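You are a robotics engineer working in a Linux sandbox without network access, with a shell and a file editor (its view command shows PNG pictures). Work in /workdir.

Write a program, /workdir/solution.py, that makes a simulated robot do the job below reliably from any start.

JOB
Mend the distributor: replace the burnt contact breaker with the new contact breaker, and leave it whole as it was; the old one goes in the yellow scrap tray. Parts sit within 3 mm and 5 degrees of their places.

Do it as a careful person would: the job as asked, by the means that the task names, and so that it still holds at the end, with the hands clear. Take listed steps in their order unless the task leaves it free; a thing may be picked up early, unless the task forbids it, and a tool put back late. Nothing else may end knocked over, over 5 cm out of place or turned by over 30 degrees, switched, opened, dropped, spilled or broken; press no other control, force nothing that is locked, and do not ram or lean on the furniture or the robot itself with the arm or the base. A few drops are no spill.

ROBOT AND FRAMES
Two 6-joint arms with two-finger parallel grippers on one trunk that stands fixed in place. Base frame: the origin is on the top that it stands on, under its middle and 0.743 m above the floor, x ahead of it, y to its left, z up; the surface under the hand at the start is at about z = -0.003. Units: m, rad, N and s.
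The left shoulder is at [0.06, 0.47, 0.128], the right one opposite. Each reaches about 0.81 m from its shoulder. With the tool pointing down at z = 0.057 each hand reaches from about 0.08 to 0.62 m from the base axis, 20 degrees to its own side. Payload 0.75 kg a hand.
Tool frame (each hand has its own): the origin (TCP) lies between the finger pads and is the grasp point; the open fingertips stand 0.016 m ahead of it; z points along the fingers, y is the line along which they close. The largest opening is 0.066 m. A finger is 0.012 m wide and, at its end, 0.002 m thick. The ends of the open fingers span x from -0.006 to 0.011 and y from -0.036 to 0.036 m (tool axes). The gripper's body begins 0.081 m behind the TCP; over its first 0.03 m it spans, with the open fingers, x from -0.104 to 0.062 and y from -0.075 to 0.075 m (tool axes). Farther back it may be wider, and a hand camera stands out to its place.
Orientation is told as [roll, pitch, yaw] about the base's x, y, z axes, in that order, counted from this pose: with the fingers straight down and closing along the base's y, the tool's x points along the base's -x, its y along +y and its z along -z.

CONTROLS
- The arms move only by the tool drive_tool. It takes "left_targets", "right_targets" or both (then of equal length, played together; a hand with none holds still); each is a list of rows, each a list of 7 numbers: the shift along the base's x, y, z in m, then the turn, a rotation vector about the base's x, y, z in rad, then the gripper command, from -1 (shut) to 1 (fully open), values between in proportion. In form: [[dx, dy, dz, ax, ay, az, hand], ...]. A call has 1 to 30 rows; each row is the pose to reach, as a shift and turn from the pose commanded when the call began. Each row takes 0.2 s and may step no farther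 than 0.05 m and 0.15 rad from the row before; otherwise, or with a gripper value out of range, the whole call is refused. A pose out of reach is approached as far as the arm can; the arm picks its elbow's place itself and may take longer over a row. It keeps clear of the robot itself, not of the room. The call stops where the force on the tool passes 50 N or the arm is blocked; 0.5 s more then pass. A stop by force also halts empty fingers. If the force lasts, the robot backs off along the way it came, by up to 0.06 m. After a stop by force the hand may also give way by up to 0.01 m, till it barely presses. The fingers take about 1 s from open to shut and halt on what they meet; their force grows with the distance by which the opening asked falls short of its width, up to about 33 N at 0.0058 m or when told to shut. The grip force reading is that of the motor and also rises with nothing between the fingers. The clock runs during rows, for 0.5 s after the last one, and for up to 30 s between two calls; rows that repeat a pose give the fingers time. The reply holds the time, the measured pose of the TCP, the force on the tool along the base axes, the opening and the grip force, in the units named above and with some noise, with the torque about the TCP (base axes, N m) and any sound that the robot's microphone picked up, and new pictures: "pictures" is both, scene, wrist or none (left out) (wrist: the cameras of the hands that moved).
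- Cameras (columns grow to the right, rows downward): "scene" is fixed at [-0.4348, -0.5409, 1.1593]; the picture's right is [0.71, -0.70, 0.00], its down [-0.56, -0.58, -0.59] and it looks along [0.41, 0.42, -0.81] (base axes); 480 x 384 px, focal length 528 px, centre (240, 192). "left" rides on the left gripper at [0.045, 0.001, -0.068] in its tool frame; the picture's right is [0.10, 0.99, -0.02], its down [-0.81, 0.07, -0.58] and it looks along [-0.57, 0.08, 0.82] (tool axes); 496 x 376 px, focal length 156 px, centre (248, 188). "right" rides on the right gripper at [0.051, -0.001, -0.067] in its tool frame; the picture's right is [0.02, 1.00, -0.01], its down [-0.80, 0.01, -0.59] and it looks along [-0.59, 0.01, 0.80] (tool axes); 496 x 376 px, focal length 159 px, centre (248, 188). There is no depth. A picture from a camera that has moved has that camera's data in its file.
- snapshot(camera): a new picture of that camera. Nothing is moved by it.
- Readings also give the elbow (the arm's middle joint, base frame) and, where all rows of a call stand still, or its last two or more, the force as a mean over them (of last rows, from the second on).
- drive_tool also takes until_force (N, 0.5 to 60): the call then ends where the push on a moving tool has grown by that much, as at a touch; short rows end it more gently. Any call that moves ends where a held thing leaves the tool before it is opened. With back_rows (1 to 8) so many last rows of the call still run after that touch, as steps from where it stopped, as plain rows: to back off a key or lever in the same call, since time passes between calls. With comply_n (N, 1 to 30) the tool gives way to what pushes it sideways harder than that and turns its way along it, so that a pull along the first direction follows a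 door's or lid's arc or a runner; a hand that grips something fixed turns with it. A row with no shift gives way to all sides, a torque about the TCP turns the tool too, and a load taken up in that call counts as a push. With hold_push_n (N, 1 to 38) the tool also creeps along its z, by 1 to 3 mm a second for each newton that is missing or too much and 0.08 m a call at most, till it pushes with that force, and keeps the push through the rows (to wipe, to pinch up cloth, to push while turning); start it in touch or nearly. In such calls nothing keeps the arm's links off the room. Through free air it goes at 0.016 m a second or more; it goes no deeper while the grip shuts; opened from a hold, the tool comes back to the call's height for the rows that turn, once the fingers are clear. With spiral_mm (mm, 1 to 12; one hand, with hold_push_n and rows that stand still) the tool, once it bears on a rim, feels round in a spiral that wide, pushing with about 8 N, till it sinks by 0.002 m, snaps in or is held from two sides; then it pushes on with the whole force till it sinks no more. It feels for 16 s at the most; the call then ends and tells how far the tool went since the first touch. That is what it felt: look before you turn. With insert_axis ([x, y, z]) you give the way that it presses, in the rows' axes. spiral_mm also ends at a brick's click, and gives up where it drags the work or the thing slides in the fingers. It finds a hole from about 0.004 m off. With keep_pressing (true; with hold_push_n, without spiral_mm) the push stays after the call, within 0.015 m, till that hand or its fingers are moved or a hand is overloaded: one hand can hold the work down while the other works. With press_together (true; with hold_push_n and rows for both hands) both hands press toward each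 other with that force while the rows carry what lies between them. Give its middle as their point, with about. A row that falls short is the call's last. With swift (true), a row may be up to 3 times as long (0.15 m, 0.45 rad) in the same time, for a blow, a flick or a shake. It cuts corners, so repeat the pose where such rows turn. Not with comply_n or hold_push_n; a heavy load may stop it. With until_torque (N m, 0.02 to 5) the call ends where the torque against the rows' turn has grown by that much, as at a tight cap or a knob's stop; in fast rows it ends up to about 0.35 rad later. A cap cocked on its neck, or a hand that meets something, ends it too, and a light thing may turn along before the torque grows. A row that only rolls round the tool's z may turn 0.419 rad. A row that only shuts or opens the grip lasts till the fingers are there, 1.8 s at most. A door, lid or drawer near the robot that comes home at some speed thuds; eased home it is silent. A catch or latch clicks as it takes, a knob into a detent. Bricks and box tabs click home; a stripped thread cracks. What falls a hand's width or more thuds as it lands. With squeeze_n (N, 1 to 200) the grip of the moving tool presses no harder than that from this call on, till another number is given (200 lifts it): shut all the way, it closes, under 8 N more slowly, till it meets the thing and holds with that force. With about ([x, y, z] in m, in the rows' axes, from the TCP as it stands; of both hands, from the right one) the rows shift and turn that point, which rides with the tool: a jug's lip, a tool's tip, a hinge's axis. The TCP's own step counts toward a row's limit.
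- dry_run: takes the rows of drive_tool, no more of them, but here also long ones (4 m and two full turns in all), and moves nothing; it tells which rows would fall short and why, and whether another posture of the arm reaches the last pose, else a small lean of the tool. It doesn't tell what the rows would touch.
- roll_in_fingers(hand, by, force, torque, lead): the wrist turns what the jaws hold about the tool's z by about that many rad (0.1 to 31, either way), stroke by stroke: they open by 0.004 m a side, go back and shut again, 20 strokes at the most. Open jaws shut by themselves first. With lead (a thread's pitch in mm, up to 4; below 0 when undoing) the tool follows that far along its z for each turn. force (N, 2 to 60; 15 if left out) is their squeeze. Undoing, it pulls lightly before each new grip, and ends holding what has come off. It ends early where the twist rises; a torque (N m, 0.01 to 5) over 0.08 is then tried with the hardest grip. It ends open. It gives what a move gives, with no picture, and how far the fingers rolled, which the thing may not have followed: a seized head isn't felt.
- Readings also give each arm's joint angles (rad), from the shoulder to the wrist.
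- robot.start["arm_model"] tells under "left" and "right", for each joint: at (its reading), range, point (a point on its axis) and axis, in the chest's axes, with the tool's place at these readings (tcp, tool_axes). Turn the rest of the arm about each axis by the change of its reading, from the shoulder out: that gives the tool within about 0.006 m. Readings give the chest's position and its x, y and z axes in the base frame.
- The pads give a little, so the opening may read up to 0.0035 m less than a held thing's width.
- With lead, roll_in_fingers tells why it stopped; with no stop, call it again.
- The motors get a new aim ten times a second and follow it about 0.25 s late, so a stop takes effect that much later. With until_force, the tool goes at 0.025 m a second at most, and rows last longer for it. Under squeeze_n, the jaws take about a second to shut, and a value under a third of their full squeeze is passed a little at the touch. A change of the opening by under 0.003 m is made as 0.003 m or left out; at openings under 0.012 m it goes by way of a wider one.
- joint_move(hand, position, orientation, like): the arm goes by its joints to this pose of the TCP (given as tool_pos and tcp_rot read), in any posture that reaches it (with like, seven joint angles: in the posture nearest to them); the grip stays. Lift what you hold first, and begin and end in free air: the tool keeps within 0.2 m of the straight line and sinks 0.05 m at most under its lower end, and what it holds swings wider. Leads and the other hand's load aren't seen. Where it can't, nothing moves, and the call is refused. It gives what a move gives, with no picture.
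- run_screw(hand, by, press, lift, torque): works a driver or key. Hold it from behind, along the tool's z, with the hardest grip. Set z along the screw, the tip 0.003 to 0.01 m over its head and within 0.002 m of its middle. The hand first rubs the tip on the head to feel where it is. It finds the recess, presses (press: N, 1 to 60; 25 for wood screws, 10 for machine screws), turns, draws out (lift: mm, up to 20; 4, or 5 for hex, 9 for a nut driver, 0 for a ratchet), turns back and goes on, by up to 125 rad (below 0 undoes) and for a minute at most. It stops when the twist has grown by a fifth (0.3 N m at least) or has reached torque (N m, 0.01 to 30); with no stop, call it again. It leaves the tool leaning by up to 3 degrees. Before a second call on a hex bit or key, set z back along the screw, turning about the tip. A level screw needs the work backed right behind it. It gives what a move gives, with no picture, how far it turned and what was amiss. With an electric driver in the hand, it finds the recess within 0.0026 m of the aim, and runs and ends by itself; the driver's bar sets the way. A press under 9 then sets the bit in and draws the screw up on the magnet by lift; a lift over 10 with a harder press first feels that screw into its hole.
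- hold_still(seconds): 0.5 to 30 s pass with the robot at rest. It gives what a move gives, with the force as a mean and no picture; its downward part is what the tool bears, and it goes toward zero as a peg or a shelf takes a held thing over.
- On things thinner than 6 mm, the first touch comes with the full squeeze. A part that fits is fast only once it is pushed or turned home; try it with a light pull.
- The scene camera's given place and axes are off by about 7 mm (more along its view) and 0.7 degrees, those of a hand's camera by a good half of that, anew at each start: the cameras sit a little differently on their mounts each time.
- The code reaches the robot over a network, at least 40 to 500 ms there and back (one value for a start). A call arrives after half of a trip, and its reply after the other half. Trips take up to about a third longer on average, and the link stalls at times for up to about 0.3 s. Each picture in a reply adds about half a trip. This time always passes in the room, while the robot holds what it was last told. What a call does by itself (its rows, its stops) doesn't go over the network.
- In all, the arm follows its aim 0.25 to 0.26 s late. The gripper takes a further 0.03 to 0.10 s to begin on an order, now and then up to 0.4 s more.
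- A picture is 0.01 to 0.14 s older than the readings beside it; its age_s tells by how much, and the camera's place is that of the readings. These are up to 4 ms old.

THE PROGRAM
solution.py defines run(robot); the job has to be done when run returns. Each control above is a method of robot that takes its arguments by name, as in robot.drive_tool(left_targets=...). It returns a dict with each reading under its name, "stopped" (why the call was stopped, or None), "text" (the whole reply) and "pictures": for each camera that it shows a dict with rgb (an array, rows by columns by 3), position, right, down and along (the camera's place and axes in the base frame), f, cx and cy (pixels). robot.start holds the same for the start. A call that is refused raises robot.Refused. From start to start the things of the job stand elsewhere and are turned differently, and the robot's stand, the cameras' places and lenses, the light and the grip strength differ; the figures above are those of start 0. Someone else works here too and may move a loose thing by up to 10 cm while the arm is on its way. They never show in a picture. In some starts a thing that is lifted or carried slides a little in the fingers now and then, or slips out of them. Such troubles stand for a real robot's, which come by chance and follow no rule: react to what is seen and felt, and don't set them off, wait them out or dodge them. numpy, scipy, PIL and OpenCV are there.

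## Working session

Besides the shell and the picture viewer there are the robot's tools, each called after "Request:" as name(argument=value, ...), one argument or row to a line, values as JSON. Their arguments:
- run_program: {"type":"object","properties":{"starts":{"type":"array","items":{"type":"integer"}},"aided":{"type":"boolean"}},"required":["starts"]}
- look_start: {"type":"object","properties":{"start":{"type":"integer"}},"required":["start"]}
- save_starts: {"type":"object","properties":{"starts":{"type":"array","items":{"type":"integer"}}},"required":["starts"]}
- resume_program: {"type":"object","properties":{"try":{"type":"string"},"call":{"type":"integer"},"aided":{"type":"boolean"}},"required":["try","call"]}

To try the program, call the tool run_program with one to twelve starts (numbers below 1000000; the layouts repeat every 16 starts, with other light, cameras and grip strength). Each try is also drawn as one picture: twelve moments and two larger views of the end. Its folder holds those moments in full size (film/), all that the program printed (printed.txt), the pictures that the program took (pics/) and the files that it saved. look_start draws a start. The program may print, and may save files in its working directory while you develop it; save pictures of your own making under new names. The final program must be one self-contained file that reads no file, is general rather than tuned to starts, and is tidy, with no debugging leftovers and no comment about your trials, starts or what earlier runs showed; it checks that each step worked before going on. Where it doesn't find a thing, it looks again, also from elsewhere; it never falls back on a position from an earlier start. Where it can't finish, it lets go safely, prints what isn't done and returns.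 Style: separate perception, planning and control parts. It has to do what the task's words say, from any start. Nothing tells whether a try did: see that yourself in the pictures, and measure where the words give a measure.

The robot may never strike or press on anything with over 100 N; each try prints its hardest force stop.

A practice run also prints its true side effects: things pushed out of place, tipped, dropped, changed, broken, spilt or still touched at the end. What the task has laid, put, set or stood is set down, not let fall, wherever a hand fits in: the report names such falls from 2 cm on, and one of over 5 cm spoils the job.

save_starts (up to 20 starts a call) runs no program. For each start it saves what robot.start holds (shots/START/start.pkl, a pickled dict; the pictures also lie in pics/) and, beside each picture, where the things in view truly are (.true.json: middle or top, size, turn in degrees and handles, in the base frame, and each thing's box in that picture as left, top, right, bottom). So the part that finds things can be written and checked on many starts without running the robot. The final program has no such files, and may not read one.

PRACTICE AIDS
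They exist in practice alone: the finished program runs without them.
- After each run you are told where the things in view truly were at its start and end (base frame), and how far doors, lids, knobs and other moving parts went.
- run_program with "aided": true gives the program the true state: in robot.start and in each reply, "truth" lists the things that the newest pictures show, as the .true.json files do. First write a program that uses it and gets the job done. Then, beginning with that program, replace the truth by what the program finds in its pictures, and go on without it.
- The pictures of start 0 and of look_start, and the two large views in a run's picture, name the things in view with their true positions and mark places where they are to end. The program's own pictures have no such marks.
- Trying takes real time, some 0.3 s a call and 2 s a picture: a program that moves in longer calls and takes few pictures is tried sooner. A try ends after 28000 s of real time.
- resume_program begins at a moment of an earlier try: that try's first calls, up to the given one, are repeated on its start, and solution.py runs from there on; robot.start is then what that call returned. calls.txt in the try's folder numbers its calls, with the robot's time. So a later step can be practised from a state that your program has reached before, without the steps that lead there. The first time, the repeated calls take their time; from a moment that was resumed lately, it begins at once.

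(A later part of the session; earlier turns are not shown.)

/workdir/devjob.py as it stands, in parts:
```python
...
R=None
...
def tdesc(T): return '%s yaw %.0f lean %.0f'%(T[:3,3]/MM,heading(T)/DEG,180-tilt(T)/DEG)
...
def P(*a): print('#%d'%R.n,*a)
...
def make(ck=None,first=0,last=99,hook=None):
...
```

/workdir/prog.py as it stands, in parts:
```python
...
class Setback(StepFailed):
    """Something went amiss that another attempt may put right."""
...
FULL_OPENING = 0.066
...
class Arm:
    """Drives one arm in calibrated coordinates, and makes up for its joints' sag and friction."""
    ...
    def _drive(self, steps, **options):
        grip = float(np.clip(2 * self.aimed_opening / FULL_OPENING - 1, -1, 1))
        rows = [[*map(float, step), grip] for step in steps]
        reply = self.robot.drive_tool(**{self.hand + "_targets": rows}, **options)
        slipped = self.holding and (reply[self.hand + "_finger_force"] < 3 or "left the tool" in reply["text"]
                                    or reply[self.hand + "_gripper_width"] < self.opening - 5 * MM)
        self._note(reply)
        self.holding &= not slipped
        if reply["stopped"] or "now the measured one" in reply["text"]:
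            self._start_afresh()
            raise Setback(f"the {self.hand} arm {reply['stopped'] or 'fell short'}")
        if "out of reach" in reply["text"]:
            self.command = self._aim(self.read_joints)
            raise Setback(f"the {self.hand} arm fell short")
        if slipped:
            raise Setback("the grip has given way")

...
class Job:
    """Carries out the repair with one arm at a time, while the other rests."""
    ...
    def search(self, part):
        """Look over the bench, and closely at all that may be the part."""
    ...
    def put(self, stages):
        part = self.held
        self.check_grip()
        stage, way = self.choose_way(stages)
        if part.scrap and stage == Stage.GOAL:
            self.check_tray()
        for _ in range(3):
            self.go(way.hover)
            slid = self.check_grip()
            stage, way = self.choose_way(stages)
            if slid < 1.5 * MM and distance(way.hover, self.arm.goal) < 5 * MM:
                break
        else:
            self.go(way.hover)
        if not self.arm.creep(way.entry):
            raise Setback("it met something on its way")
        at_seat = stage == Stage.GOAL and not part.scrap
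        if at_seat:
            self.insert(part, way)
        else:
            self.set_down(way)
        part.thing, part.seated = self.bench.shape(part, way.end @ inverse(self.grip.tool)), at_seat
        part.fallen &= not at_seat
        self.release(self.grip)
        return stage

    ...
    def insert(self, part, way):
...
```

Request:
run_program(
  starts=[6,14,15,12],
  aided=true,
)

```text
start 6: the program ran to its end; ended at 1215 s after 831 calls; force stops 0; side effects: none; picture: runs/028_start6/film.png
truly, at the start (base frame, m): distributor cap middle [0.143, 0.056, 0.14], turned -90.0 degrees; yellow scrap tray top [0.139, -0.22, 0.002], turned -91.0 degrees; distributor leaflet middle [0.336, 0.087, 0.122], turned -95.0 degrees; scrap tray middle [0.139, -0.22, 0.01], turned -91.0 degrees; mainshaft leaflet middle [0.606, 0.055, 0.122], turned 91.0 degrees
truly, at the end (base frame, m): distributor cap middle [0.143, 0.056, 0.14], turned -90.0 degrees; burnt contact breaker middle [0.139, -0.219, 0.011], turned -32.0 degrees; yellow scrap tray top [0.139, -0.22, 0.002], turned -91.0 degrees; scrap tray middle [0.139, -0.22, 0.01], turned -91.0 degrees; distributor leaflet middle [0.336, 0.087, 0.122], turned -95.0 degrees
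#830 The distributor is mended. calls 831 t 1215 real 893 s

start 14: the program ran to its end; ended at 1340 s after 842 calls; force stops 0; side effects: none; picture: runs/028_start14/film.png
truly, at the start (base frame, m): contact breaker middle [0.07, -0.075, 0.004], turned 112.0 degrees; distributor cap middle [0.123, 0.04, 0.125], turned -91.0 degrees; yellow scrap tray top [0.154, -0.236, -0.001], turned -102.0 degrees; scrap tray middle [0.154, -0.236, 0.007], turned -102.0 degrees; distributor leaflet middle [0.306, 0.073, 0.123], turned -97.0 degrees; mainshaft leaflet middle [0.559, 0.031, 0.123], turned 89.0 degrees
truly, at the end (base frame, m): distributor cap middle [0.123, 0.04, 0.125], turned -91.0 degrees; burnt contact breaker middle [0.142, -0.234, 0.008], turned 92.0 degrees; yellow scrap tray top [0.154, -0.236, -0.001], turned -102.0 degrees; scrap tray middle [0.154, -0.236, 0.007], turned -102.0 degrees; distributor leaflet middle [0.306, 0.073, 0.123], turned -97.0 degrees
#170 rotor arm: the grip has given way; trying again | #841 The distributor is mended. calls 842 t 1340 real 1012 s

start 15: the program ran to its end; ended at 1071 s after 730 calls; force stops 0; side effects: none; picture: runs/028_start15/film.png
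truly, at the start (base frame, m): contact breaker middle [0.091, 0.214, 0.007], turned 105.0 degrees; distributor cap middle [0.1, 0.064, 0.129], turned -85.0 degrees; distributor leaflet middle [0.323, 0.048, 0.131], turned -85.0 degrees
truly, at the end (base frame, m): distributor cap middle [0.1, 0.064, 0.129], turned -85.0 degrees; burnt contact breaker middle [0.076, -0.168, 0.011], turned 1.0 degrees; yellow scrap tray top [0.076, -0.168, 0.002], turned -174.0 degrees; scrap tray middle [0.076, -0.168, 0.011], turned -174.0 degrees; distributor leaflet middle [0.323, 0.048, 0.131], turned -85.0 degrees
#729 The distributor is mended. calls 730 t 1070 real 771 s

start 12: the program ran to its end; ended at 1390 s after 789 calls; force stops 0; side effects: none; picture: runs/028_start12/film.png
truly, at the start (base frame, m): contact breaker middle [0.142, 0.019, 0.0], turned -73.0 degrees; distributor cap middle [0.083, 0.066, 0.122], turned -87.0 degrees; distributor leaflet middle [0.273, 0.213, 0.116], turned -85.0 degrees; mainshaft leaflet middle [0.529, 0.103, 0.116], turned 75.0 degrees; scrap tray middle [0.077, -0.185, 0.004], turned -117.0 degrees
truly, at the end (base frame, m): distributor cap middle [0.083, 0.066, 0.122], turned -86.0 degrees; burnt contact breaker middle [0.077, -0.184, 0.004], turned 0.0 degrees; yellow scrap tray top [0.077, -0.185, -0.005], turned -117.0 degrees; distributor leaflet middle [0.273, 0.213, 0.116], turned -85.0 degrees; scrap tray middle [0.077, -0.185, 0.004], turned -117.0 degrees
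#787 The distributor is mended. calls 789 t 1390 real 929 s
```

```bash
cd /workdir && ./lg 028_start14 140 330
```

```text
#143    grip 66.0 -> 63.8 {}
#148   measure rotor arm True [127.11  40.05 115.09] yaw -92.2 tilt 0.3 TRUE [123.00  35.00 115.00] yaw -91.0 tilt 0
#148   choose_grip rotor arm L w 21.6 [127.96  36.73 133.34] yaw -77 lean 0 cpu 0.1
#149    grip 30.2 -> 30.8 {}
#165    grip 0.0 -> 21.6 {'squeeze_n': 200}
   #167 t=277.5 drive_tool: heard: pop
#170    creep l -> exc dir [0.00 0.00 1.00] miss [ 0.21 -0.63 -7.50] [0.51 0.08 0.04] 14.4/4 13.1/1 11.9/3 7.5/4
#170 !!!! rotor arm: the grip has given way; trying again
#171    grip 30.2 -> 30.5 {}
#183    grip 66.0 -> 65.5 {}
#231   suspects rotor arm 24 views [[127, 40, 115], [172, 216, -4], [162, 154, -4], [150, 320, -4], [130, 130, -4], [-80, -412, -4]] TRUE [123.00  35.00 116.00] yaw -88.0 tilt 0
#241   fallen rotor arm 4 views [126.95  39.98 116.21] yaw -89.6 tilt 1.3 c [127.17  34.31 126.36] score 2.57 cpu 38
#241   measure rotor arm True [126.95  39.98 116.21] yaw -89.6 tilt 1.3 TRUE [123.00  35.00 116.00] yaw -88.0 tilt 0
#249   fallen rotor arm 4 views [126.62  40.01 115.94] yaw -90.0 tilt 2.1 c [126.95  34.39 126.12] score 2.55 cpu 37
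#249   measure rotor arm True [126.62  40.01 115.94] yaw -90.0 tilt 2.1 TRUE [123.00  35.00 116.00] yaw -88.0 tilt 0
#249   choose_grip rotor arm L w 21.6 [128.09  37.07 134.21] yaw -75 lean 2 cpu 0.1
#250    grip 30.2 -> 30.5 {}
#267    grip 0.0 -> 21.6 {'squeeze_n': 200}
#277   in hand: moved [0.17 0.29 0.70] [-1.26  3.83 -1.88] score 1.91 [126.26  40.77 132.62] yaw -88.1 tilt 3.3 TRUE [123.00  35.00 133.00] yaw -87.0 tilt 0 w 21.6
#285   in hand: moved [-0.15  0.07  0.21] [-0.08 -0.08  0.25] score 1.95 [170.95 177.13  14.26] yaw -90.4 tilt 0.5 TRUE [165.00 173.00  15.00] yaw -89.0 tilt 4 w 21.6
#290    creep l -> False dir [-0.03 -0.05 -1.00] miss [ 0.34  1.04 12.99] [0.27 0.21 0.45] 26.1/3 20.3/3 17.3/3 13.1/3 13.0/14
#292    grip 30.2 -> 30.2 {}
#301 ===== 3 take off the dust shield t=528
#301   choose_grip dust shield L w 55 [127.71  36.29 112.88] yaw -77 lean 0 cpu 0.1
#308    grip 66.0 -> 65.5 {}
#317   measure dust shield True [127.15  39.62  89.59] yaw -92.2 tilt 0.3 TRUE [123.00  40.00  89.00] yaw -91.0 tilt 0
#317   choose_grip dust shield L w 55 [128.03  36.29 112.97] yaw -77 lean 0 cpu 0.1
#318    grip 64.5 -> 65.5 {}
```

View /workdir/runs/028_start14/film.png

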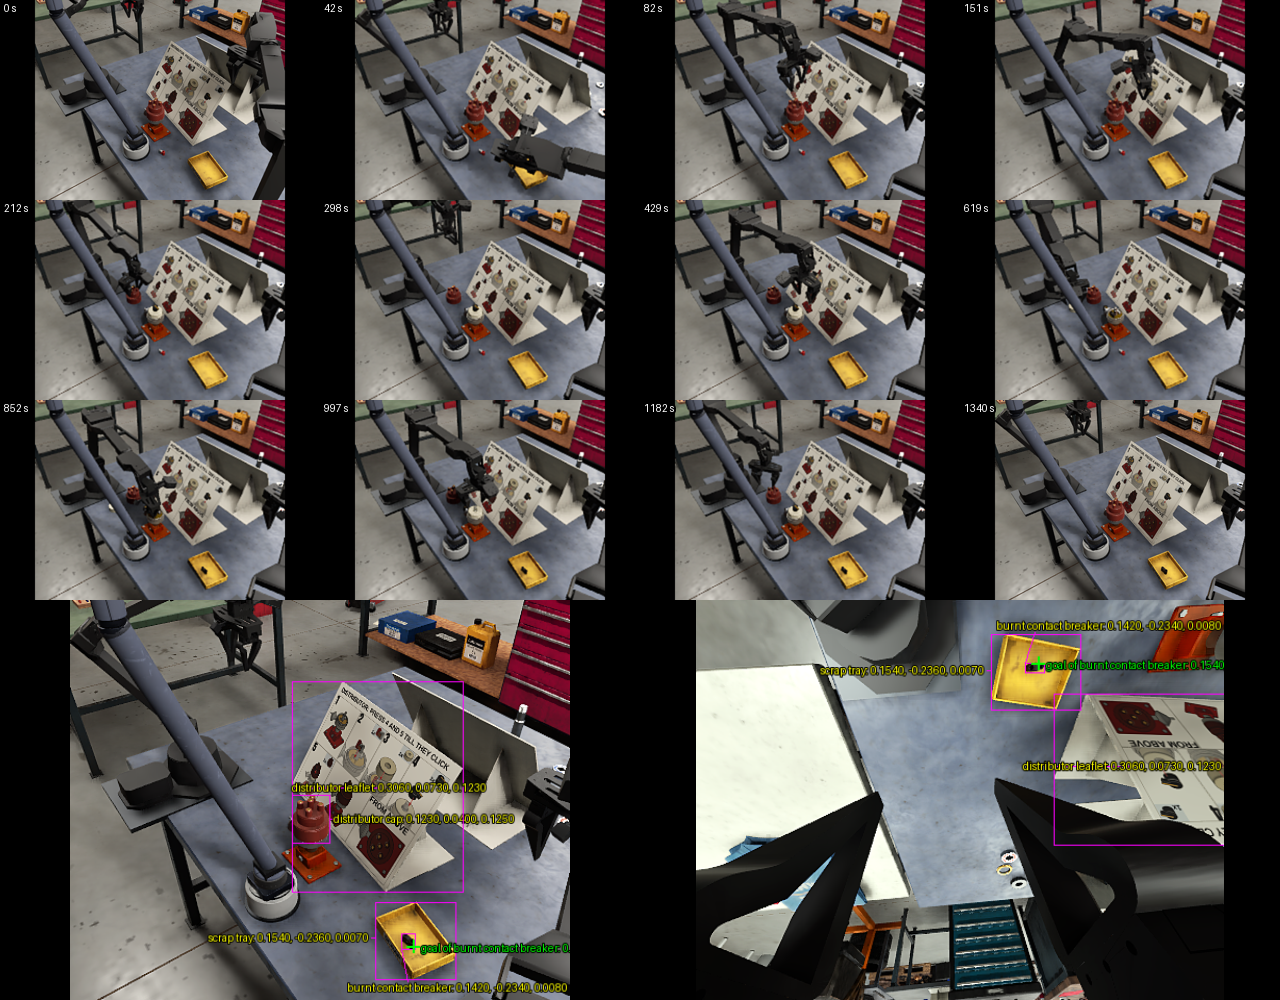

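```bash
cd /workdir && cat > drop2.py <<'EOF'
"""dev only: lets go of the held part on purpose, to exercise the recovery"""
import devjob,os,re
from devjob import *
def make_hook(table):
    start=int(re.search(r'start(\d+)',os.getcwd()).group(1))
    todo=list(table.get(start,[])); st={'step':0,'n':0}
    def drop(job,tag):
        a=job.arm; P('DROP',job.held.name,tag,tdesc(a.tool))
        g=2*(a.opening+.005)/FULL_OPENING-1
        a.robot.drive_tool(**{a.hand+'_targets':[[0,0,0,0,0,0,min(g,1)]]})
        a.aimed_opening=min(a.opening+.005,FULL_OPENING); a.holding=False
        raise Setback('dropped on purpose')
    def due(tag):
        if (st['step'],tag) in todo: todo.remove((st['step'],tag)); return True
    old_put,old_creep,old_play=Job.put,Arm.creep,Arm._play
    def put(s,stages):
        if due('lift'): drop(s,'lift')
        st['putting']=True
        try: return old_put(s,stages)
        finally: st['putting']=False
    Job.put=put
    for name in('insert','set_down'):
        def f(s,*a,old=getattr(Job,name)):
            if due('entry'): drop(s,'entry')
            return old(s,*a)
        setattr(Job,name,f)
    def play(s,path):
        job=devjob.R.job
        if job.held and len(path)>5 and st.get('putting') and due('mid'):
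            old_play(s,path[:len(path)//2-1]); drop(job,'mid')
        old_play(s,path)
    Arm._play=play
    def hook(job,i): st['step']=i
    return hook
EOF
cat > solution.py <<'EOF'
import sys; sys.path.insert(0,'/workdir')
import devjob,drop2
T={16:[(i,'lift') for i in range(1,9)],
   18:[(i,'entry') for i in range(1,9)]}
run=devjob.make(hook=drop2.make_hook(T))
EOF
```

```text
(no output)
```

Request:
run_program(
  starts=[16,18],
  aided=true,
)

```text
start 16: the program ran to its end; ended at 3014 s after 1415 calls; force stops 0; side effects: none; picture: runs/029_start16/film.png
truly, at the start (base frame, m): contact breaker middle [0.006, -0.133, 0.005], turned -175.0 degrees; distributor cap middle [0.114, 0.064, 0.123], turned -89.0 degrees; yellow scrap tray top [0.147, -0.219, 0.001], turned -98.0 degrees; distributor leaflet middle [0.314, 0.116, 0.128], turned -85.0 degrees; scrap tray middle [0.147, -0.219, 0.01], turned -98.0 degrees; mainshaft leaflet middle [0.549, 0.095, 0.128], turned 95.0 degrees
truly, at the end (base frame, m): dust shield middle [0.114, 0.064, 0.099], turned -70.0 degrees; rotor arm middle [0.182, 0.18, 0.012], turned -82.0 degrees; distributor cap middle [0.126, 0.275, 0.036], turned -90.0 degrees; burnt contact breaker middle [0.147, -0.217, 0.009], turned -30.0 degrees; yellow scrap tray top [0.147, -0.219, 0.001], turned -98.0 degrees; scrap tray middle [0.147, -0.219, 0.01], turned -98.0 degrees; distributor leaflet middle [0.314, 0.116, 0.128], turned -85.0 degrees
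 cap: dropped on purpose; trying again | #295 rotor arm: dropped on purpose; trying again | #468 dust shield: dropped on purpose; trying again | #656 burnt breaker: dropped on purpose; trying again | #839 new breaker: dropped on purpose; trying again | #970 new breaker: the hand did not get on its line; trying again | #991 new breaker: it caught before its seat; trying again | #1020 new breaker: the hand did not get on its line; trying again | #1121 dust shield: dropped on purpose; trying again | #1323 rotor arm: dropped on purpose; trying again | #1413 Stopped: no hand gets at the rotor arm. Not done: put the rotor arm back, put the cap back, see that the burnt breaker is still in the tray. calls 1415 t 3014 real 2444 s

start 18: the program ran to its end; ended at 1675 s after 902 calls; force stops 0; side effects: the hand isn't clear of ds points; picture: runs/029_start18/film.png
truly, at the start (base frame, m): contact breaker middle [0.016, -0.123, 0.002], turned 135.0 degrees; distributor cap middle [0.137, 0.08, 0.132], turned -85.0 degrees; yellow scrap tray top [0.157, -0.193, -0.002], turned -99.0 degrees; distributor leaflet middle [0.349, 0.066, 0.118], turned -92.0 degrees; scrap tray middle [0.157, -0.193, 0.007], turned -99.0 degrees; mainshaft leaflet middle [0.558, 0.135, 0.118], turned 88.0 degrees
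truly, at the end (base frame, m): contact breaker middle [0.121, 0.08, 0.102], turned -85.0 degrees; dust shield middle [0.041, 0.274, 0.005], turned -103.0 degrees; rotor arm middle [0.104, 0.224, 0.004], turned 82.0 degrees; distributor cap middle [0.188, 0.272, 0.036], turned -60.0 degrees; burnt contact breaker middle [0.154, -0.187, 0.007], turned -35.0 degrees; yellow scrap tray top [0.157, -0.193, -0.002], turned -99.0 degrees; distributor leaflet middle [0.349, 0.066, 0.118], turned -92.0 degrees; scrap tray middle [0.157, -0.193, 0.007], turned -99.0 degrees
#123 cap: dropped on purpose; trying again | #315 rotor arm: dropped on purpose; trying again | #570 dust shield: dropped on purpose; trying again | #750 burnt breaker: dropped on purpose; trying again | #901 new breaker: dropped on purpose; trying again | #902 Stopped: there is no free way for the right arm. Not done: fit the new breaker, put the dust shield back, put the rotor arm back, put the cap back, see that the burnt breaker is still in the tray. | #902 The hands are not clear: there is no free way for the right arm. calls 902 t 1675 real 1409 s
```

```bash
cd /workdir; ./lg 029_start16 830 1060 | cut -c1-260; echo ......; ./lg 029_start16 1290 1420 | cut -c1-260
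```

```text
#830    grip 0.0 -> 24.7 {'squeeze_n': 200}
#838 DROP new breaker lift [   0.84 -137.41   30.97] yaw -95 lean 0
#839 !!!! new breaker: dropped on purpose; trying again
#840    grip 33.6 -> 33.8 {}
#852    grip 66.0 -> 65.8 {}
#900   suspects new breaker 24 views [[108, 65, 88], [4, -128, -4], [142, 226, -4], [32, 228, -4], [142, 36, -4]] TRUE [   4.00 -131.00   -3.00] yaw -170.0 tilt 0
#908   fallen new breaker 4 views [122.89  71.19  87.63] yaw 86.8 tilt 73.9 c [123.18  63.23  89.28] score 0.93 cpu 39
#908   measure new breaker False [107.96  64.73  87.54] yaw -174.9 tilt 0.0 TRUE [   4.00 -131.00   -3.00] yaw -170.0 tilt 0
#918   fallen new breaker 4 views [  -1.89 -131.88   -5.01] yaw -169.4 tilt 0.0 c [  -1.20 -131.75    3.10] score 2.12 cpu 44
#918   measure new breaker True [  -1.89 -131.88   -5.01] yaw -169.4 tilt 0.0 TRUE [   4.00 -131.00   -3.00] yaw -170.0 tilt 0
#926   fallen new breaker 4 views [  -1.92 -131.91   -4.98] yaw -169.0 tilt 0.0 c [  -1.24 -131.78    3.12] score 2.19 cpu 46
#926   measure new breaker True [  -1.92 -131.91   -4.98] yaw -169.0 tilt 0.0 TRUE [   4.00 -131.00   -3.00] yaw -170.0 tilt 0
#926   choose_grip new breaker R w 25.4 [  -0.01 -134.95   14.09] yaw -69 lean 0 cpu 0.2
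#927    grip 33.6 -> 33.8 {}
#947    grip 0.0 -> 24.7 {'squeeze_n': 200}
#956   in hand: moved [-0.41  0.33  0.23] [ 0.07 -0.03  0.90] score 1.84 [  -0.77 -132.04   12.97] yaw -169.8 tilt 0.2 TRUE [   5.00 -131.00   15.00] yaw -170.0 tilt 0 w 24.7
#959   in hand: moved [-0.20 -0.02  0.12] [ 0.05  0.05 -0.27] score 1.77 [ 84.37  64.05 123.56] yaw -89.1 tilt 0.8 TRUE [ 90.00  65.00 126.00] yaw -89.0 tilt 1 w 24.7
#970 !!!! new breaker: the hand did not get on its line; trying again
#971   in hand: moved [-0.06  0.00  0.10] [0.04 0.02 0.20] score 1.59 [95.02 62.69 98.85] yaw -89.5 tilt 0.6 TRUE [100.00  64.00 101.00] yaw -90.0 tilt 1 w 24.7
#979   in hand: moved [-0.03 -0.03  0.07] [ 0.05  0.06 -0.20] score 1.68 [ 84.15  65.09 128.27] yaw -89.1 tilt 0.8 TRUE [ 90.00  66.00 131.00] yaw -90.0 tilt 1 w 24.7
#987   in hand: moved [-0.01  0.01  0.12] [0.00 0.05 0.22] score 1.60 [93.86 63.00 98.51] yaw -89.5 tilt 0.6 TRUE [ 99.00  65.00 101.00] yaw -90.0 tilt 0 w 24.7
#990    creep r -> False dir [-0.03 -0.01 -1.00] miss [ 0.55 -0.81 10.67] [ 0.14  0.03 -0.05] 12.2/2 10.9/6 10.7/8
#991 !!!! new breaker: it caught before its seat; trying again
#992   in hand: moved [-0.07  0.00 -0.03] [ 0.05  0.03 -0.19] score 1.63 [ 94.94  64.23 108.43] yaw -89.4 tilt 0.7 TRUE [100.00  66.00 111.00] yaw -90.0 tilt 1 w 24.7
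#1000   in hand: moved [ 0.01 -0.04  0.03] [0.03 0.05 0.10] score 1.69 [ 84.40  64.56 127.93] yaw -89.6 tilt 0.6 TRUE [ 90.00  66.00 130.00] yaw -90.0 tilt 1 w 24.7
#1020 !!!! new breaker: the hand did not get on its line; trying again
#1021   in hand: moved [0.01 0.03 0.12] [0.01 0.04 0.33] score 1.64 [94.10 63.74 99.41] yaw -89.6 tilt 0.4 TRUE [ 99.00  65.00 102.00] yaw -90.0 tilt 0 w 24.7
#1029   in hand: moved [-0.02 -0.02  0.05] [0.01 0.05 0.07] score 1.69 [ 87.92  63.71 121.01] yaw -89.5 tilt 0.4 TRUE [ 93.00  65.00 124.00] yaw -90.0 tilt 1 w 24.7
#1050   in hand: moved [-0.03 -0.05  0.07] [ 0.00  0.03 -0.19] score 1.71 [93.98 63.41 98.88] yaw -89.2 tilt 0.5 TRUE [ 99.00  65.00 102.00] yaw -90.0 tilt 1 w 24.7
#1060    press r clicked False 0.1/2 -0.0/2 0.0/9 0.0/12 0.1/1 side [-0.10 -0.40]
......
#1297   fallen rotor arm 4 views [155.26 183.47  -4.37] yaw -150.5 tilt 0.0 c [150.30 180.67   5.50] score 2.55 cpu 31
#1297   measure rotor arm True [155.26 183.47  -4.37] yaw -150.5 tilt 0.0 TRUE [157.00 181.00  -3.00] yaw -151.0 tilt 0
#1297   choose_grip rotor arm L w 21.6 [152.30 181.80  13.70] yaw -150 lean 0 cpu 0.1
#1298    grip 29.7 -> 29.9 {}
#1314    grip 0.0 -> 21.3 {'squeeze_n': 200}
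#1322 DROP rotor arm lift [151.88 181.57  31.38] yaw -150 lean 0
#1323 !!!! rotor arm: dropped on purpose; trying again
#1324    grip 29.7 -> 30.2 {}
#1335    grip 66.0 -> 66.0 {}
#1383   suspects rotor arm 24 views [[108, 65, 113], [176, 176, -4], [142, 226, -4], [4, -122, -4], [122, 136, -4]] TRUE [182.00 180.00  -8.00] yaw -82.0 tilt 90
#1392   fallen rotor arm 4 views [ 66.11  87.98 160.76] yaw 67.3 tilt 166.2 c [ 65.19  84.89 149.84] score 0.31 cpu 32
#1392   measure rotor arm False [107.96  64.73 112.77] yaw -150.5 tilt 0.0 TRUE [182.00 180.00  -8.00] yaw -82.0 tilt 90
#1401   fallen rotor arm 4 views [165.70 181.62   6.49] yaw -172.3 tilt 89.8 c [175.86 179.94  11.36] score 2.43 cpu 30
#1401   measure rotor arm True [165.70 181.62   6.49] yaw -172.3 tilt 89.8 TRUE [182.00 180.00  -8.00] yaw -82.0 tilt 90
#1413   fallen rotor arm 4 views [165.59 181.68   6.49] yaw -172.6 tilt 90.2 c [175.79 179.90  11.25] score 2.41 cpu 32
#1413   measure rotor arm True [165.59 181.68   6.49] yaw -172.6 tilt 90.2 TRUE [182.00 180.00  -8.00] yaw -82.0 tilt 90
#1413 !!!! Stopped: no hand gets at the rotor arm. Not done: put the rotor arm back, put the cap back, see that the burnt breaker is still in the tray.
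```

```bash
cd /workdir && ./lg 029_start18 880 902 f | cut -c1-260; grep -h "fallen\|suspects\|DROP" runs/029_start1[68]/out.txt | cut -c1-200
```

```text
#882    creep r -> True dir [0.00 0.00 1.00] miss [-0.46  0.60  0.15] [-0.01  0.18 -0.03] 17.7/3 14.6/5 10.7/5 7.6/4 3.4/4 1.9/5 -0.1/4
#883   in hand: moved [-0.76  0.07  0.42] [-0.03 -4.30  1.16] score 1.83 [  15.51 -121.67   10.60] yaw 133.7 tilt 4.5 TRUE [  16.00 -122.00   11.00] yaw 135.0 tilt 0 w 27.7
#883   choose_way GOAL [126.33  79.76 112.98] yaw 6 lean 5 cpu 0.1
#884    travel r [  81.37 -173.59   90.00] yaw -135 lean 0 miss [ 1.19 -0.40 -2.00]
#886    travel r [109.44   9.35 143.17] yaw 6 lean 5 miss [ 0.47 -0.45  0.44]
#887    travel r [115.60  69.03 143.17] yaw 6 lean 5 miss [ 1.99 -0.67  0.81]
#888   in hand: moved [0.64 0.00 0.73] [-0.69  4.86 10.02] score 1.90 [113.40  67.17 124.62] yaw -96.1 tilt 5.1 TRUE [113.00  67.00 125.00] yaw -96.0 tilt 5 w 27.3
#888   choose_way GOAL [125.11  80.18 113.93] yaw 16 lean 0 cpu 0.1
#891    creep r -> True dir [-0.27  0.09  0.96] miss [-0.18 -0.02  0.90] [ 0.05  0.32 -0.12] 5.0/4 4.8/3 -0.9/4
#892    travel r [114.38  69.45 144.13] yaw 16 lean 0 miss [-1.60  0.23 -5.42]
#893   in hand: moved [0.07 0.03 0.09] [-0.01  0.00  3.21] score 1.88 [110.44  68.73 118.90] yaw -88.2 tilt 0.8 TRUE [109.00  68.00 120.00] yaw -88.0 tilt 1 w 26.9
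#893   choose_way GOAL [125.10  80.31 114.02] yaw 19 lean 0 cpu 0.1
#900    creep r -> True dir [0.76 0.65 0.03] miss [0.44 0.21 0.06] [-0.06  0.05 -0.05] 12.9/6 9.1/10 7.0/10 3.6/10 1.7/9 1.0/10 -0.5/10
#900 DROP new breaker entry [125.54  80.52 139.22] yaw 19 lean 0
#901 !!!! new breaker: dropped on purpose; trying again
#902    grip 35.8 -> 35.9 {}
#902 !!!! Stopped: there is no free way for the right arm. Not done: fit the new breaker, put the dust shield back, put the rotor arm back, put the cap back, see that the burnt breaker is still in the tray.
#902 !!!! The hands are not clear: there is no free way for the right arm.
#110 DROP cap lift [107.58  61.38 186.97] yaw -90 lean 0
#170   suspects cap 22 views [[108, 65, 84], [108, 196, -4], [110, 6, -4]] TRUE [114.00  64.00  85.00] yaw -91.0 tilt 0
#179   fallen cap 4 views [108.08  64.77  85.90] yaw -91.8 tilt 0.6 c [108.45  64.99 124.86] score 2.16 cpu 24
#188   fallen cap 4 views [108.20  64.56  85.78] yaw -91.2 tilt 0.8 c [108.60  64.88 124.74] score 2.32 cpu 24
#294 DROP rotor arm lift [109.30  61.54 147.73] yaw -89 lean 0
#355   suspects rotor arm 24 views [[108, 65, 113], [142, 226, -4], [104, 320, -4], [140, 164, -4], [120, 136, -4]] TRUE [115.00  58.00 116.00] yaw -91.0 tilt 13
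#364   fallen rotor arm 4 views [107.77  65.01 119.46] yaw -90.3 tilt 13.2 c [109.80  58.61 128.67] score 2.43 cpu 41
#372   fallen rotor arm 4 views [107.88  65.05 119.51] yaw -90.0 tilt 12.9 c [109.94  58.76 128.78] score 2.43 cpu 39
#467 DROP dust shield lift [107.53  62.13 150.57] yaw -89 lean 0
#528   suspects dust shield 24 views [[108, 65, 88], [142, 220, -4], [104, 322, -4], [120, -62, -4], [358, -312, -4], [194, 448, -4]] TRUE [114.00  64.00  88.00] yaw -71.0 tilt 0
#537   fallen dust shield 4 views [108.61  64.67  88.17] yaw -89.4 tilt 0.7 c [108.72  64.60  98.90] score 2.52 cpu 8
#549   fallen dust shield 4 views [108.46  64.56  88.23] yaw -89.4 tilt 1.1 c [108.65  64.62  98.96] score 2.45 cpu 8
#655 DROP burnt breaker lift [ 96.68  63.99 126.63] yaw 1 lean 0
#718   suspects burnt breaker 24 views [[108, 65, 88], [142, 228, -4], [32, 228, -4], [160, 164, -4], [128, 130, -4], [96, 130, -4]] TRUE [100.00  64.00  88.00] yaw -89.0 tilt 0
#726   fallen burnt breaker 4 views [93.95 64.06 87.58] yaw -88.6 tilt 0.3 c [93.96 64.79 95.68] score 1.60 cpu 43
#736   fallen burnt breaker 4 views [93.97 64.07 87.93] yaw -89.0 tilt 0.2 c [93.93 64.76 96.04] score 1.81 cpu 49
#803   fallen burnt breaker 4 views [ 142.75 -218.39   -0.09] yaw -29.9 tilt 0.0 c [ 142.15 -218.04    8.02] score 1.76 cpu 47
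#838 DROP new breaker lift [   0.84 -137.41   30.97] yaw -95 lean 0
#900   suspects new breaker 24 views [[108, 65, 88], [4, -128, -4], [142, 226, -4], [32, 228, -4], [142, 36, -4]] TRUE [   4.00 -131.00   -3.00] yaw -170.0 tilt 0
#908   fallen new breaker 4 views [122.89  71.19  87.63] yaw 86.8 tilt 73.9 c [123.18  63.23  89.28] score 0.93 cpu 39
#918   fallen new breaker 4 views [  -1.89 -131.88   -5.01] yaw -169.4 tilt 0.0 c [  -1.20 -131.75    3.10] score 2.12 cpu 44
#926   fallen new breaker 4 views [  -1.92 -131.91   -4.98] yaw -169.0 tilt 0.0 c [  -1.24 -131.78    3.12] score 2.19 cpu 46
#1096   fallen dust shield 4 views [ 21.94 264.21  -2.84] yaw -90.0 tilt 0.0 c [ 21.94 264.20   7.89] score 3.20 cpu 7
#1120 DROP dust shield lift [ 21.84 259.69  38.49] yaw -90 lean 0
#1181   suspects dust shield 24 views [[108, 65, 88], [22, 252, -4], [142, 218, -4], [102, 320, -4], [358, -310, -4]] TRUE [ 29.00 250.00  -3.00] yaw -70.0 tilt 0
#1190   fallen dust shield 4 views [136.00  95.29 129.33] yaw -83.4 tilt 64.2 c [145.61  94.53 134.01] score -0.98 cpu 8
#1200   fallen dust shield 4 views [ 22.24 250.31  -2.74] yaw -89.6 tilt 0.0 c [ 22.23 250.30   7.98] score 3.00 cpu 7
#1210   fallen dust shield 4 views [ 22.35 250.43  -2.77] yaw -89.6 tilt 0.0 c [ 22.34 250.42   7.95] score 3.19 cpu 7
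#1297   fallen rotor arm 4 views [155.26 183.47  -4.37] yaw -150.5 tilt 0.0 c [150.30 180.67   5.50] score 2.55 cpu 31
#1322 DROP rotor arm lift [151.88 181.57  31.38] yaw -150 lean 0
#1383   suspects rotor arm 24 views [[108, 65, 113], [176, 176, -4], [142, 226, -4], [4, -122, -4], [122, 136, -4]] TRUE [182.00 180.00  -8.00] yaw -82.0 tilt 90
#1392   fallen rotor arm 4 views [ 66.11  87.98 160.76] yaw 67.3 tilt 166.2 c [ 65.19  84.89 149.84] score 0.31 cpu 32
#1401   fallen rotor arm 4 views [165.70 181.62   6.49] yaw -172.3 tilt 89.8 c [175.86 179.94  11.36] score 2.43 cpu 30
#1413   fallen rotor arm 4 views [165.59 181.68   6.49] yaw -172.6 tilt 90.2 c [175.79 179.90  11.25] score 2.41 cpu 32
#122 DROP cap entry [191.64 272.83  66.82] yaw -60 lean 0
#185   suspects cap 24 views [[138, 81, 90], [178, 266, -6], [136, 24, -6]] TRUE [185.00 276.00  -7.00] yaw -64.0 tilt 0
#194   fallen cap 4 views [177.87  11.76 168.11] yaw 93.2 tilt 112.8 c [204.57  40.27 151.72] score -1.62 cpu 25
#202   fallen cap 4 views [188.34 276.27  -6.63] yaw -64.8 tilt 0.0 c [188.33 276.27  35.74] score 2.61 cpu 22
#211   fallen cap 4 views [188.13 276.15  -6.89] yaw -64.7 tilt 0.0 c [188.12 276.14  35.47] score 2.69 cpu 21
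#314 DROP rotor arm entry [107.71 229.20  30.76] yaw -120 lean 2
#375   suspects rotor arm 24 views [[138, 81, 121], [102, 268, -6], [202, 218, -6], [200, 330, -6], [158, 164, -6]] TRUE [ 97.00 274.00 -14.00] yaw 137.0 tilt 90
#384   fallen rotor arm 4 views [175.30  59.75 119.25] yaw -97.2 tilt 88.0 c [173.34  48.97 113.46] score -0.59 cpu 37
#396   fallen rotor arm 4 views [ 96.34 262.85   4.53] yaw 53.3 tilt 87.8 c [ 99.31 274.71   2.56] score 2.37 cpu 32
#406   fallen rotor arm 4 views [ 96.10 262.87   4.65] yaw 48.8 tilt 89.1 c [ 99.35 274.65   2.61] score 2.44 cpu 29
#467   fallen rotor arm 4 views [116.99 225.44   4.25] yaw 156.1 tilt 88.4 c [104.73 225.43   2.50] score 2.43 cpu 29
#569 DROP dust shield entry [ 45.06 271.05  38.51] yaw -90 lean 1
#629   suspects dust shield 24 views [[138, 81, 94], [50, 282, -6], [200, 216, -6], [198, 332, -6], [130, -298, -6]] TRUE [ 45.00 281.00  -7.00] yaw -103.0 tilt 0
#638   fallen dust shield 4 views [122.52  57.08 117.93] yaw -116.3 tilt 100.1 c [126.85  67.72 115.89] score -1.10 cpu 7
#647   fallen dust shield 4 views [ 47.88 281.21  -6.20] yaw -90.0 tilt 0.0 c [ 47.87 281.20   5.46] score 3.27 cpu 7
#655   fallen dust shield 4 views [ 47.73 281.23  -6.40] yaw -90.0 tilt 0.0 c [ 47.72 281.22   5.26] score 3.43 cpu 7
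#749 DROP burnt breaker entry [ 159.06 -190.29   41.62] yaw 60 lean 0
#809   suspects burnt breaker 24 views [[138, 81, 94], [152, -184, -6], [168, 190, -6], [200, 330, -6], [162, 156, -6], [-80, -408, -6]] TRUE [ 154.00 -187.00   -2.00] yaw -35.0 tilt 0
#817   fallen burnt breaker 4 views [149.02  86.95 105.34] yaw 24.1 tilt 130.7 c [143.76  83.67  99.03] score -0.34 cpu 38
#827   fallen burnt breaker 4 views [ 155.22 -187.62   -1.86] yaw -35.7 tilt 0.0 c [ 154.61 -187.18    6.96] score 1.75 cpu 43
#840   fallen burnt breaker 4 views [ 155.12 -187.68   -2.03] yaw -35.7 tilt 0.0 c [ 154.51 -187.24    6.78] score 1.84 cpu 42
#900 DROP new breaker entry [125.54  80.52 139.22] yaw 19 lean 0
```

```bash
cd /workdir && ./lg 029_start16 956 1062 f | cut -c1-220; cat rp.py; cat t44.py
```

```text
#956   in hand: moved [-0.41  0.33  0.23] [ 0.07 -0.03  0.90] score 1.84 [  -0.77 -132.04   12.97] yaw -169.8 tilt 0.2 TRUE [   5.00 -131.00   15.00] yaw -170.0 tilt 0 w 24.7
#956   choose_way GOAL [ 97.13  64.84 107.03] yaw 11 lean 0 cpu 0.2
#957    travel r [ 80.04 -74.98 143.61] yaw 11 lean 0 miss [-0.36 -0.17  0.42]
#958    travel r [ 87.13  64.84 143.61] yaw 11 lean 0 miss [ 0.71  0.41 -0.50]
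#959   in hand: moved [-0.20 -0.02  0.12] [ 0.05  0.05 -0.27] score 1.77 [ 84.37  64.05 123.56] yaw -89.1 tilt 0.8 TRUE [ 90.00  65.00 126.00] yaw -89.0 tilt 1 w 24.7
#959   choose_way GOAL [ 96.92  64.78 107.16] yaw 11 lean 0 cpu 0.1
#963    creep r -> True dir [ 0.61 -0.03 -0.79] miss [-1.34  0.01 -4.41] [-0.39  0.21  0.05] 11.5/2 6.6/2 4.5/1 -2.7/2
#965    creep r -> True dir [ 0.17 -0.00 -0.98] miss [ 1.54 -0.72 -2.28] [-0.53  0.01  0.09] 5.5/2 -2.5/1
#970 !!!! new breaker: the hand did not get on its line; trying again
#971   in hand: moved [-0.06  0.00  0.10] [0.04 0.02 0.20] score 1.59 [95.02 62.69 98.85] yaw -89.5 tilt 0.6 TRUE [100.00  64.00 101.00] yaw -90.0 tilt 1 w 24.7
#971   choose_way GOAL [ 96.86  64.76 107.26] yaw 11 lean 0 cpu 0.1
#977    creep r -> True dir [-0.51 -0.41  0.75] miss [ 0.55 -0.35 -0.86] [-0.06  0.06 -0.04] 18.8/5 10.6/5 6.8/4 4.5/4 2.3/5 0.8/4
#978    travel r [ 86.86  64.76 143.84] yaw 11 lean 0 miss [0.58 1.21 4.23]
#979   in hand: moved [-0.03 -0.03  0.07] [ 0.05  0.06 -0.20] score 1.68 [ 84.15  65.09 128.27] yaw -89.1 tilt 0.8 TRUE [ 90.00  66.00 131.00] yaw -90.0 tilt 1 w 24.7
#979   choose_way GOAL [ 96.81  64.76 107.34] yaw 11 lean 0 cpu 0.2
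#983    creep r -> True dir [ 0.49 -0.06 -0.87] miss [-1.82 -0.46 -1.77] [-0.45  0.08 -0.36] 15.5/-0 8.9/3 7.0/2 -0.7/2
#986    creep r -> True dir [ 0.17  0.04 -0.98] miss [0.45 0.11 0.72] [-0.35  0.12  0.20] 6.8/2 3.0/2 0.6/1
#987   in hand: moved [-0.01  0.01  0.12] [0.00 0.05 0.22] score 1.60 [93.86 63.00 98.51] yaw -89.5 tilt 0.6 TRUE [ 99.00  65.00 101.00] yaw -90.0 tilt 0 w 24.7
#990    creep r -> False dir [-0.03 -0.01 -1.00] miss [ 0.55 -0.81 10.67] [ 0.14  0.03 -0.05] 12.2/2 10.9/6 10.7/8
#991 !!!! new breaker: it caught before its seat; trying again
#992   in hand: moved [-0.07  0.00 -0.03] [ 0.05  0.03 -0.19] score 1.63 [ 94.94  64.23 108.43] yaw -89.4 tilt 0.7 TRUE [100.00  66.00 111.00] yaw -90.0 tilt 1 w 24.7
#992   choose_way GOAL [ 96.71  64.71 107.43] yaw 11 lean 0 cpu 0.1
#998    creep r -> True dir [-0.66 -0.61  0.43] miss [ 0.75 -0.23 -0.66] [0.13 0.18 0.02] 18.0/9 10.7/8 8.5/9 5.0/8 3.2/8 0.6/7
#999    travel r [ 86.71  64.71 144.01] yaw 11 lean 0 miss [0.84 0.87 3.89]
#1000   in hand: moved [ 0.01 -0.04  0.03] [0.03 0.05 0.10] score 1.69 [ 84.40  64.56 127.93] yaw -89.6 tilt 0.6 TRUE [ 90.00  66.00 130.00] yaw -90.0 tilt 1 w 24.7
#1000   choose_way GOAL [ 96.69  64.73 107.46] yaw 11 lean 0 cpu 0.1
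#1005    creep r -> True dir [ 0.49 -0.04 -0.87] miss [ 0.19  0.27 -0.53] [-0.14  0.11 -0.20] 13.0/4 7.0/2 6.1/3 2.5/2 -0.5/3
#1009    creep r -> True dir [-0.02 -0.02 -1.00] miss [ 0.78 -0.07 -1.60] [-0.37  0.08  0.14] 7.4/3 1.4/2 1.1/2 -1.6/2
#1012    creep r -> True dir [-0.34  0.01 -0.94] miss [ 1.18 -0.28 -4.19] [-0.40 -0.05  0.10] 3.1/2 -3.6/1
#1015    creep r -> True dir [-0.49 -0.06 -0.87] miss [ 1.17  0.23 -2.91] [-0.24 -0.01  0.09] 3.1/0 -1.9/3
#1019    creep r -> True dir [-0.61 -0.21 -0.76] miss [ 1.27  0.84 -1.02] [-0.10 -0.11  0.08] 1.9/5 0.2/4
#1020 !!!! new breaker: the hand did not get on its line; trying again
#1021   in hand: moved [0.01 0.03 0.12] [0.01 0.04 0.33] score 1.64 [94.10 63.74 99.41] yaw -89.6 tilt 0.4 TRUE [ 99.00  65.00 102.00] yaw -90.0 tilt 0 w 24.7
#1021   choose_way GOAL [ 96.69  64.72 107.59] yaw 12 lean 0 cpu 0.1
#1027    creep r -> True dir [-0.40  0.00  0.92] miss [1.47 0.03 0.38] [ 0.09 -0.10 -0.13] 20.4/3 15.6/2 10.5/3 8.9/3 5.6/4 0.2/3
#1028    travel r [ 86.69  64.72 144.16] yaw 12 lean 0 miss [ 4.24 -0.07 -2.94]
#1029   in hand: moved [-0.02 -0.02  0.05] [0.01 0.05 0.07] score 1.69 [ 87.92  63.71 121.01] yaw -89.5 tilt 0.4 TRUE [ 93.00  65.00 124.00] yaw -90.0 tilt 1 w 24.7
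#1029   choose_way GOAL [ 96.64  64.73 107.64] yaw 12 lean 0 cpu 0.2
#1033    creep r -> True dir [ 0.52  0.01 -0.86] miss [ 0.54 -0.22  1.20] [ 0.05 -0.09  0.03] 9.6/3 5.8/1 4.4/1 0.7/1
#1036    creep r -> True dir [-0.04  0.02 -1.00] miss [ 0.73 -0.36  0.11] [-0.14 -0.01 -0.03] 7.4/0 3.9/2 0.1/1
#1039    creep r -> True dir [-0.04 -0.01 -1.00] miss [ 0.24 -1.07 -0.09] [-0.27  0.08 -0.03] 6.0/3 -0.1/2
#1043    creep r -> True dir [-0.06  0.02 -1.00] miss [ 0.63 -0.77 -1.00] [-0.16  0.10 -0.03] 3.8/2 3.5/1 -0.9/2
#1049    creep r -> True dir [-0.06 -0.02 -1.00] miss [ 0.63 -0.27 -0.60] [-0.03  0.01 -0.03] 6.4/2 0.9/2 0.8/1 0.8/2 -0.6/3
#1050   in hand: moved [-0.03 -0.05  0.07] [ 0.00  0.03 -0.19] score 1.71 [93.98 63.41 98.88] yaw -89.2 tilt 0.5 TRUE [ 99.00  65.00 102.00] yaw -90.0 tilt 1 w 24.7
#1055    creep r -> True dir [-0.04  0.02 -1.00] miss [ 0.82 -1.01  0.58] [ 0.05 -0.09  0.03] 10.9/1 6.9/2 3.4/1 2.4/2 0.6/2
#1060    relax r clicked False 0.1/1 side [-0.10 -0.10]
#1060    press r clicked False 0.1/2 -0.0/2 0.0/9 0.0/12 0.1/1 side [-0.10 -0.40]
#1061    grip 33.6 -> 33.8 {}
"""dev: replay helpers"""
from vis import *
import dev,glob,prog
def job(run,step):
    f=glob.glob('/workdir/runs/%s/ck_*_s%d.pkl'%(run,step))[0]; return pickle.load(open(f,'rb'))
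def views(run,j):
    out={}
    for n,name,k,d in dev.load(run):
        if name=='snapshot' and k['camera']!='scene':
            a=j.arms[k['camera']=='right']; v=View(a.kin,d['pictures'][a.hand],d.get(a.hand+'_gripper_width',w[a.hand])); v.truth={t['name']:t for t in d.get('truth',[]) or []}; v.n=n; out[n]=v
        elif 'left_gripper_width' in d: w={h:d[h+'_gripper_width'] for h in('left','right')}
    return out
from fake import *
rng=np.random.default_rng(int(sys.argv[1]))
for n,arms,b in benches():
    if str(n) not in sys.argv[2:]: continue
    j=FJob(arms,b); j.log=[]
    for name,st in j.steps()[1:5]: st()
    for part,(name,st) in zip((b.breaker,b.shield,b.rotor,b.cap),j.steps()[5:]):
        rests=[resting_on(x) for x in part.flanks] if rng.random()<.6 else [resting_on(UP)] if part is not b.cap else [resting_on([.475,0,.88])]
        R=rests[rng.integers(len(rests))]
        while 1:
            t=b.shape(part,pose([rng.uniform(0,.22),rng.uniform(-.2,.3),0],rot_z(rng.uniform(0,7)))@R); t=t.at(shifted(t.frame,UP*(b.floor-t.outline[:,2].min())))
            if min(min(o.gap(t.outline),t.gap(o.outline)) for o in b.things(part))>.003: break
        part.thing=t; j.log=[]; t0=time.time()
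        try: st()
        except StepFailed as e: j.log.append('FAILED %s'%e); part.thing=b.shape(part,part.seat); part.seated=True; j.held=None
        print(n,desc(t)[:-8],'gap %.0f'%(min(o.gap(t.outline) for o in b.things(part))/MM),'%.0fs'%(time.time()-t0),''.join(j.log),flush=True)
```

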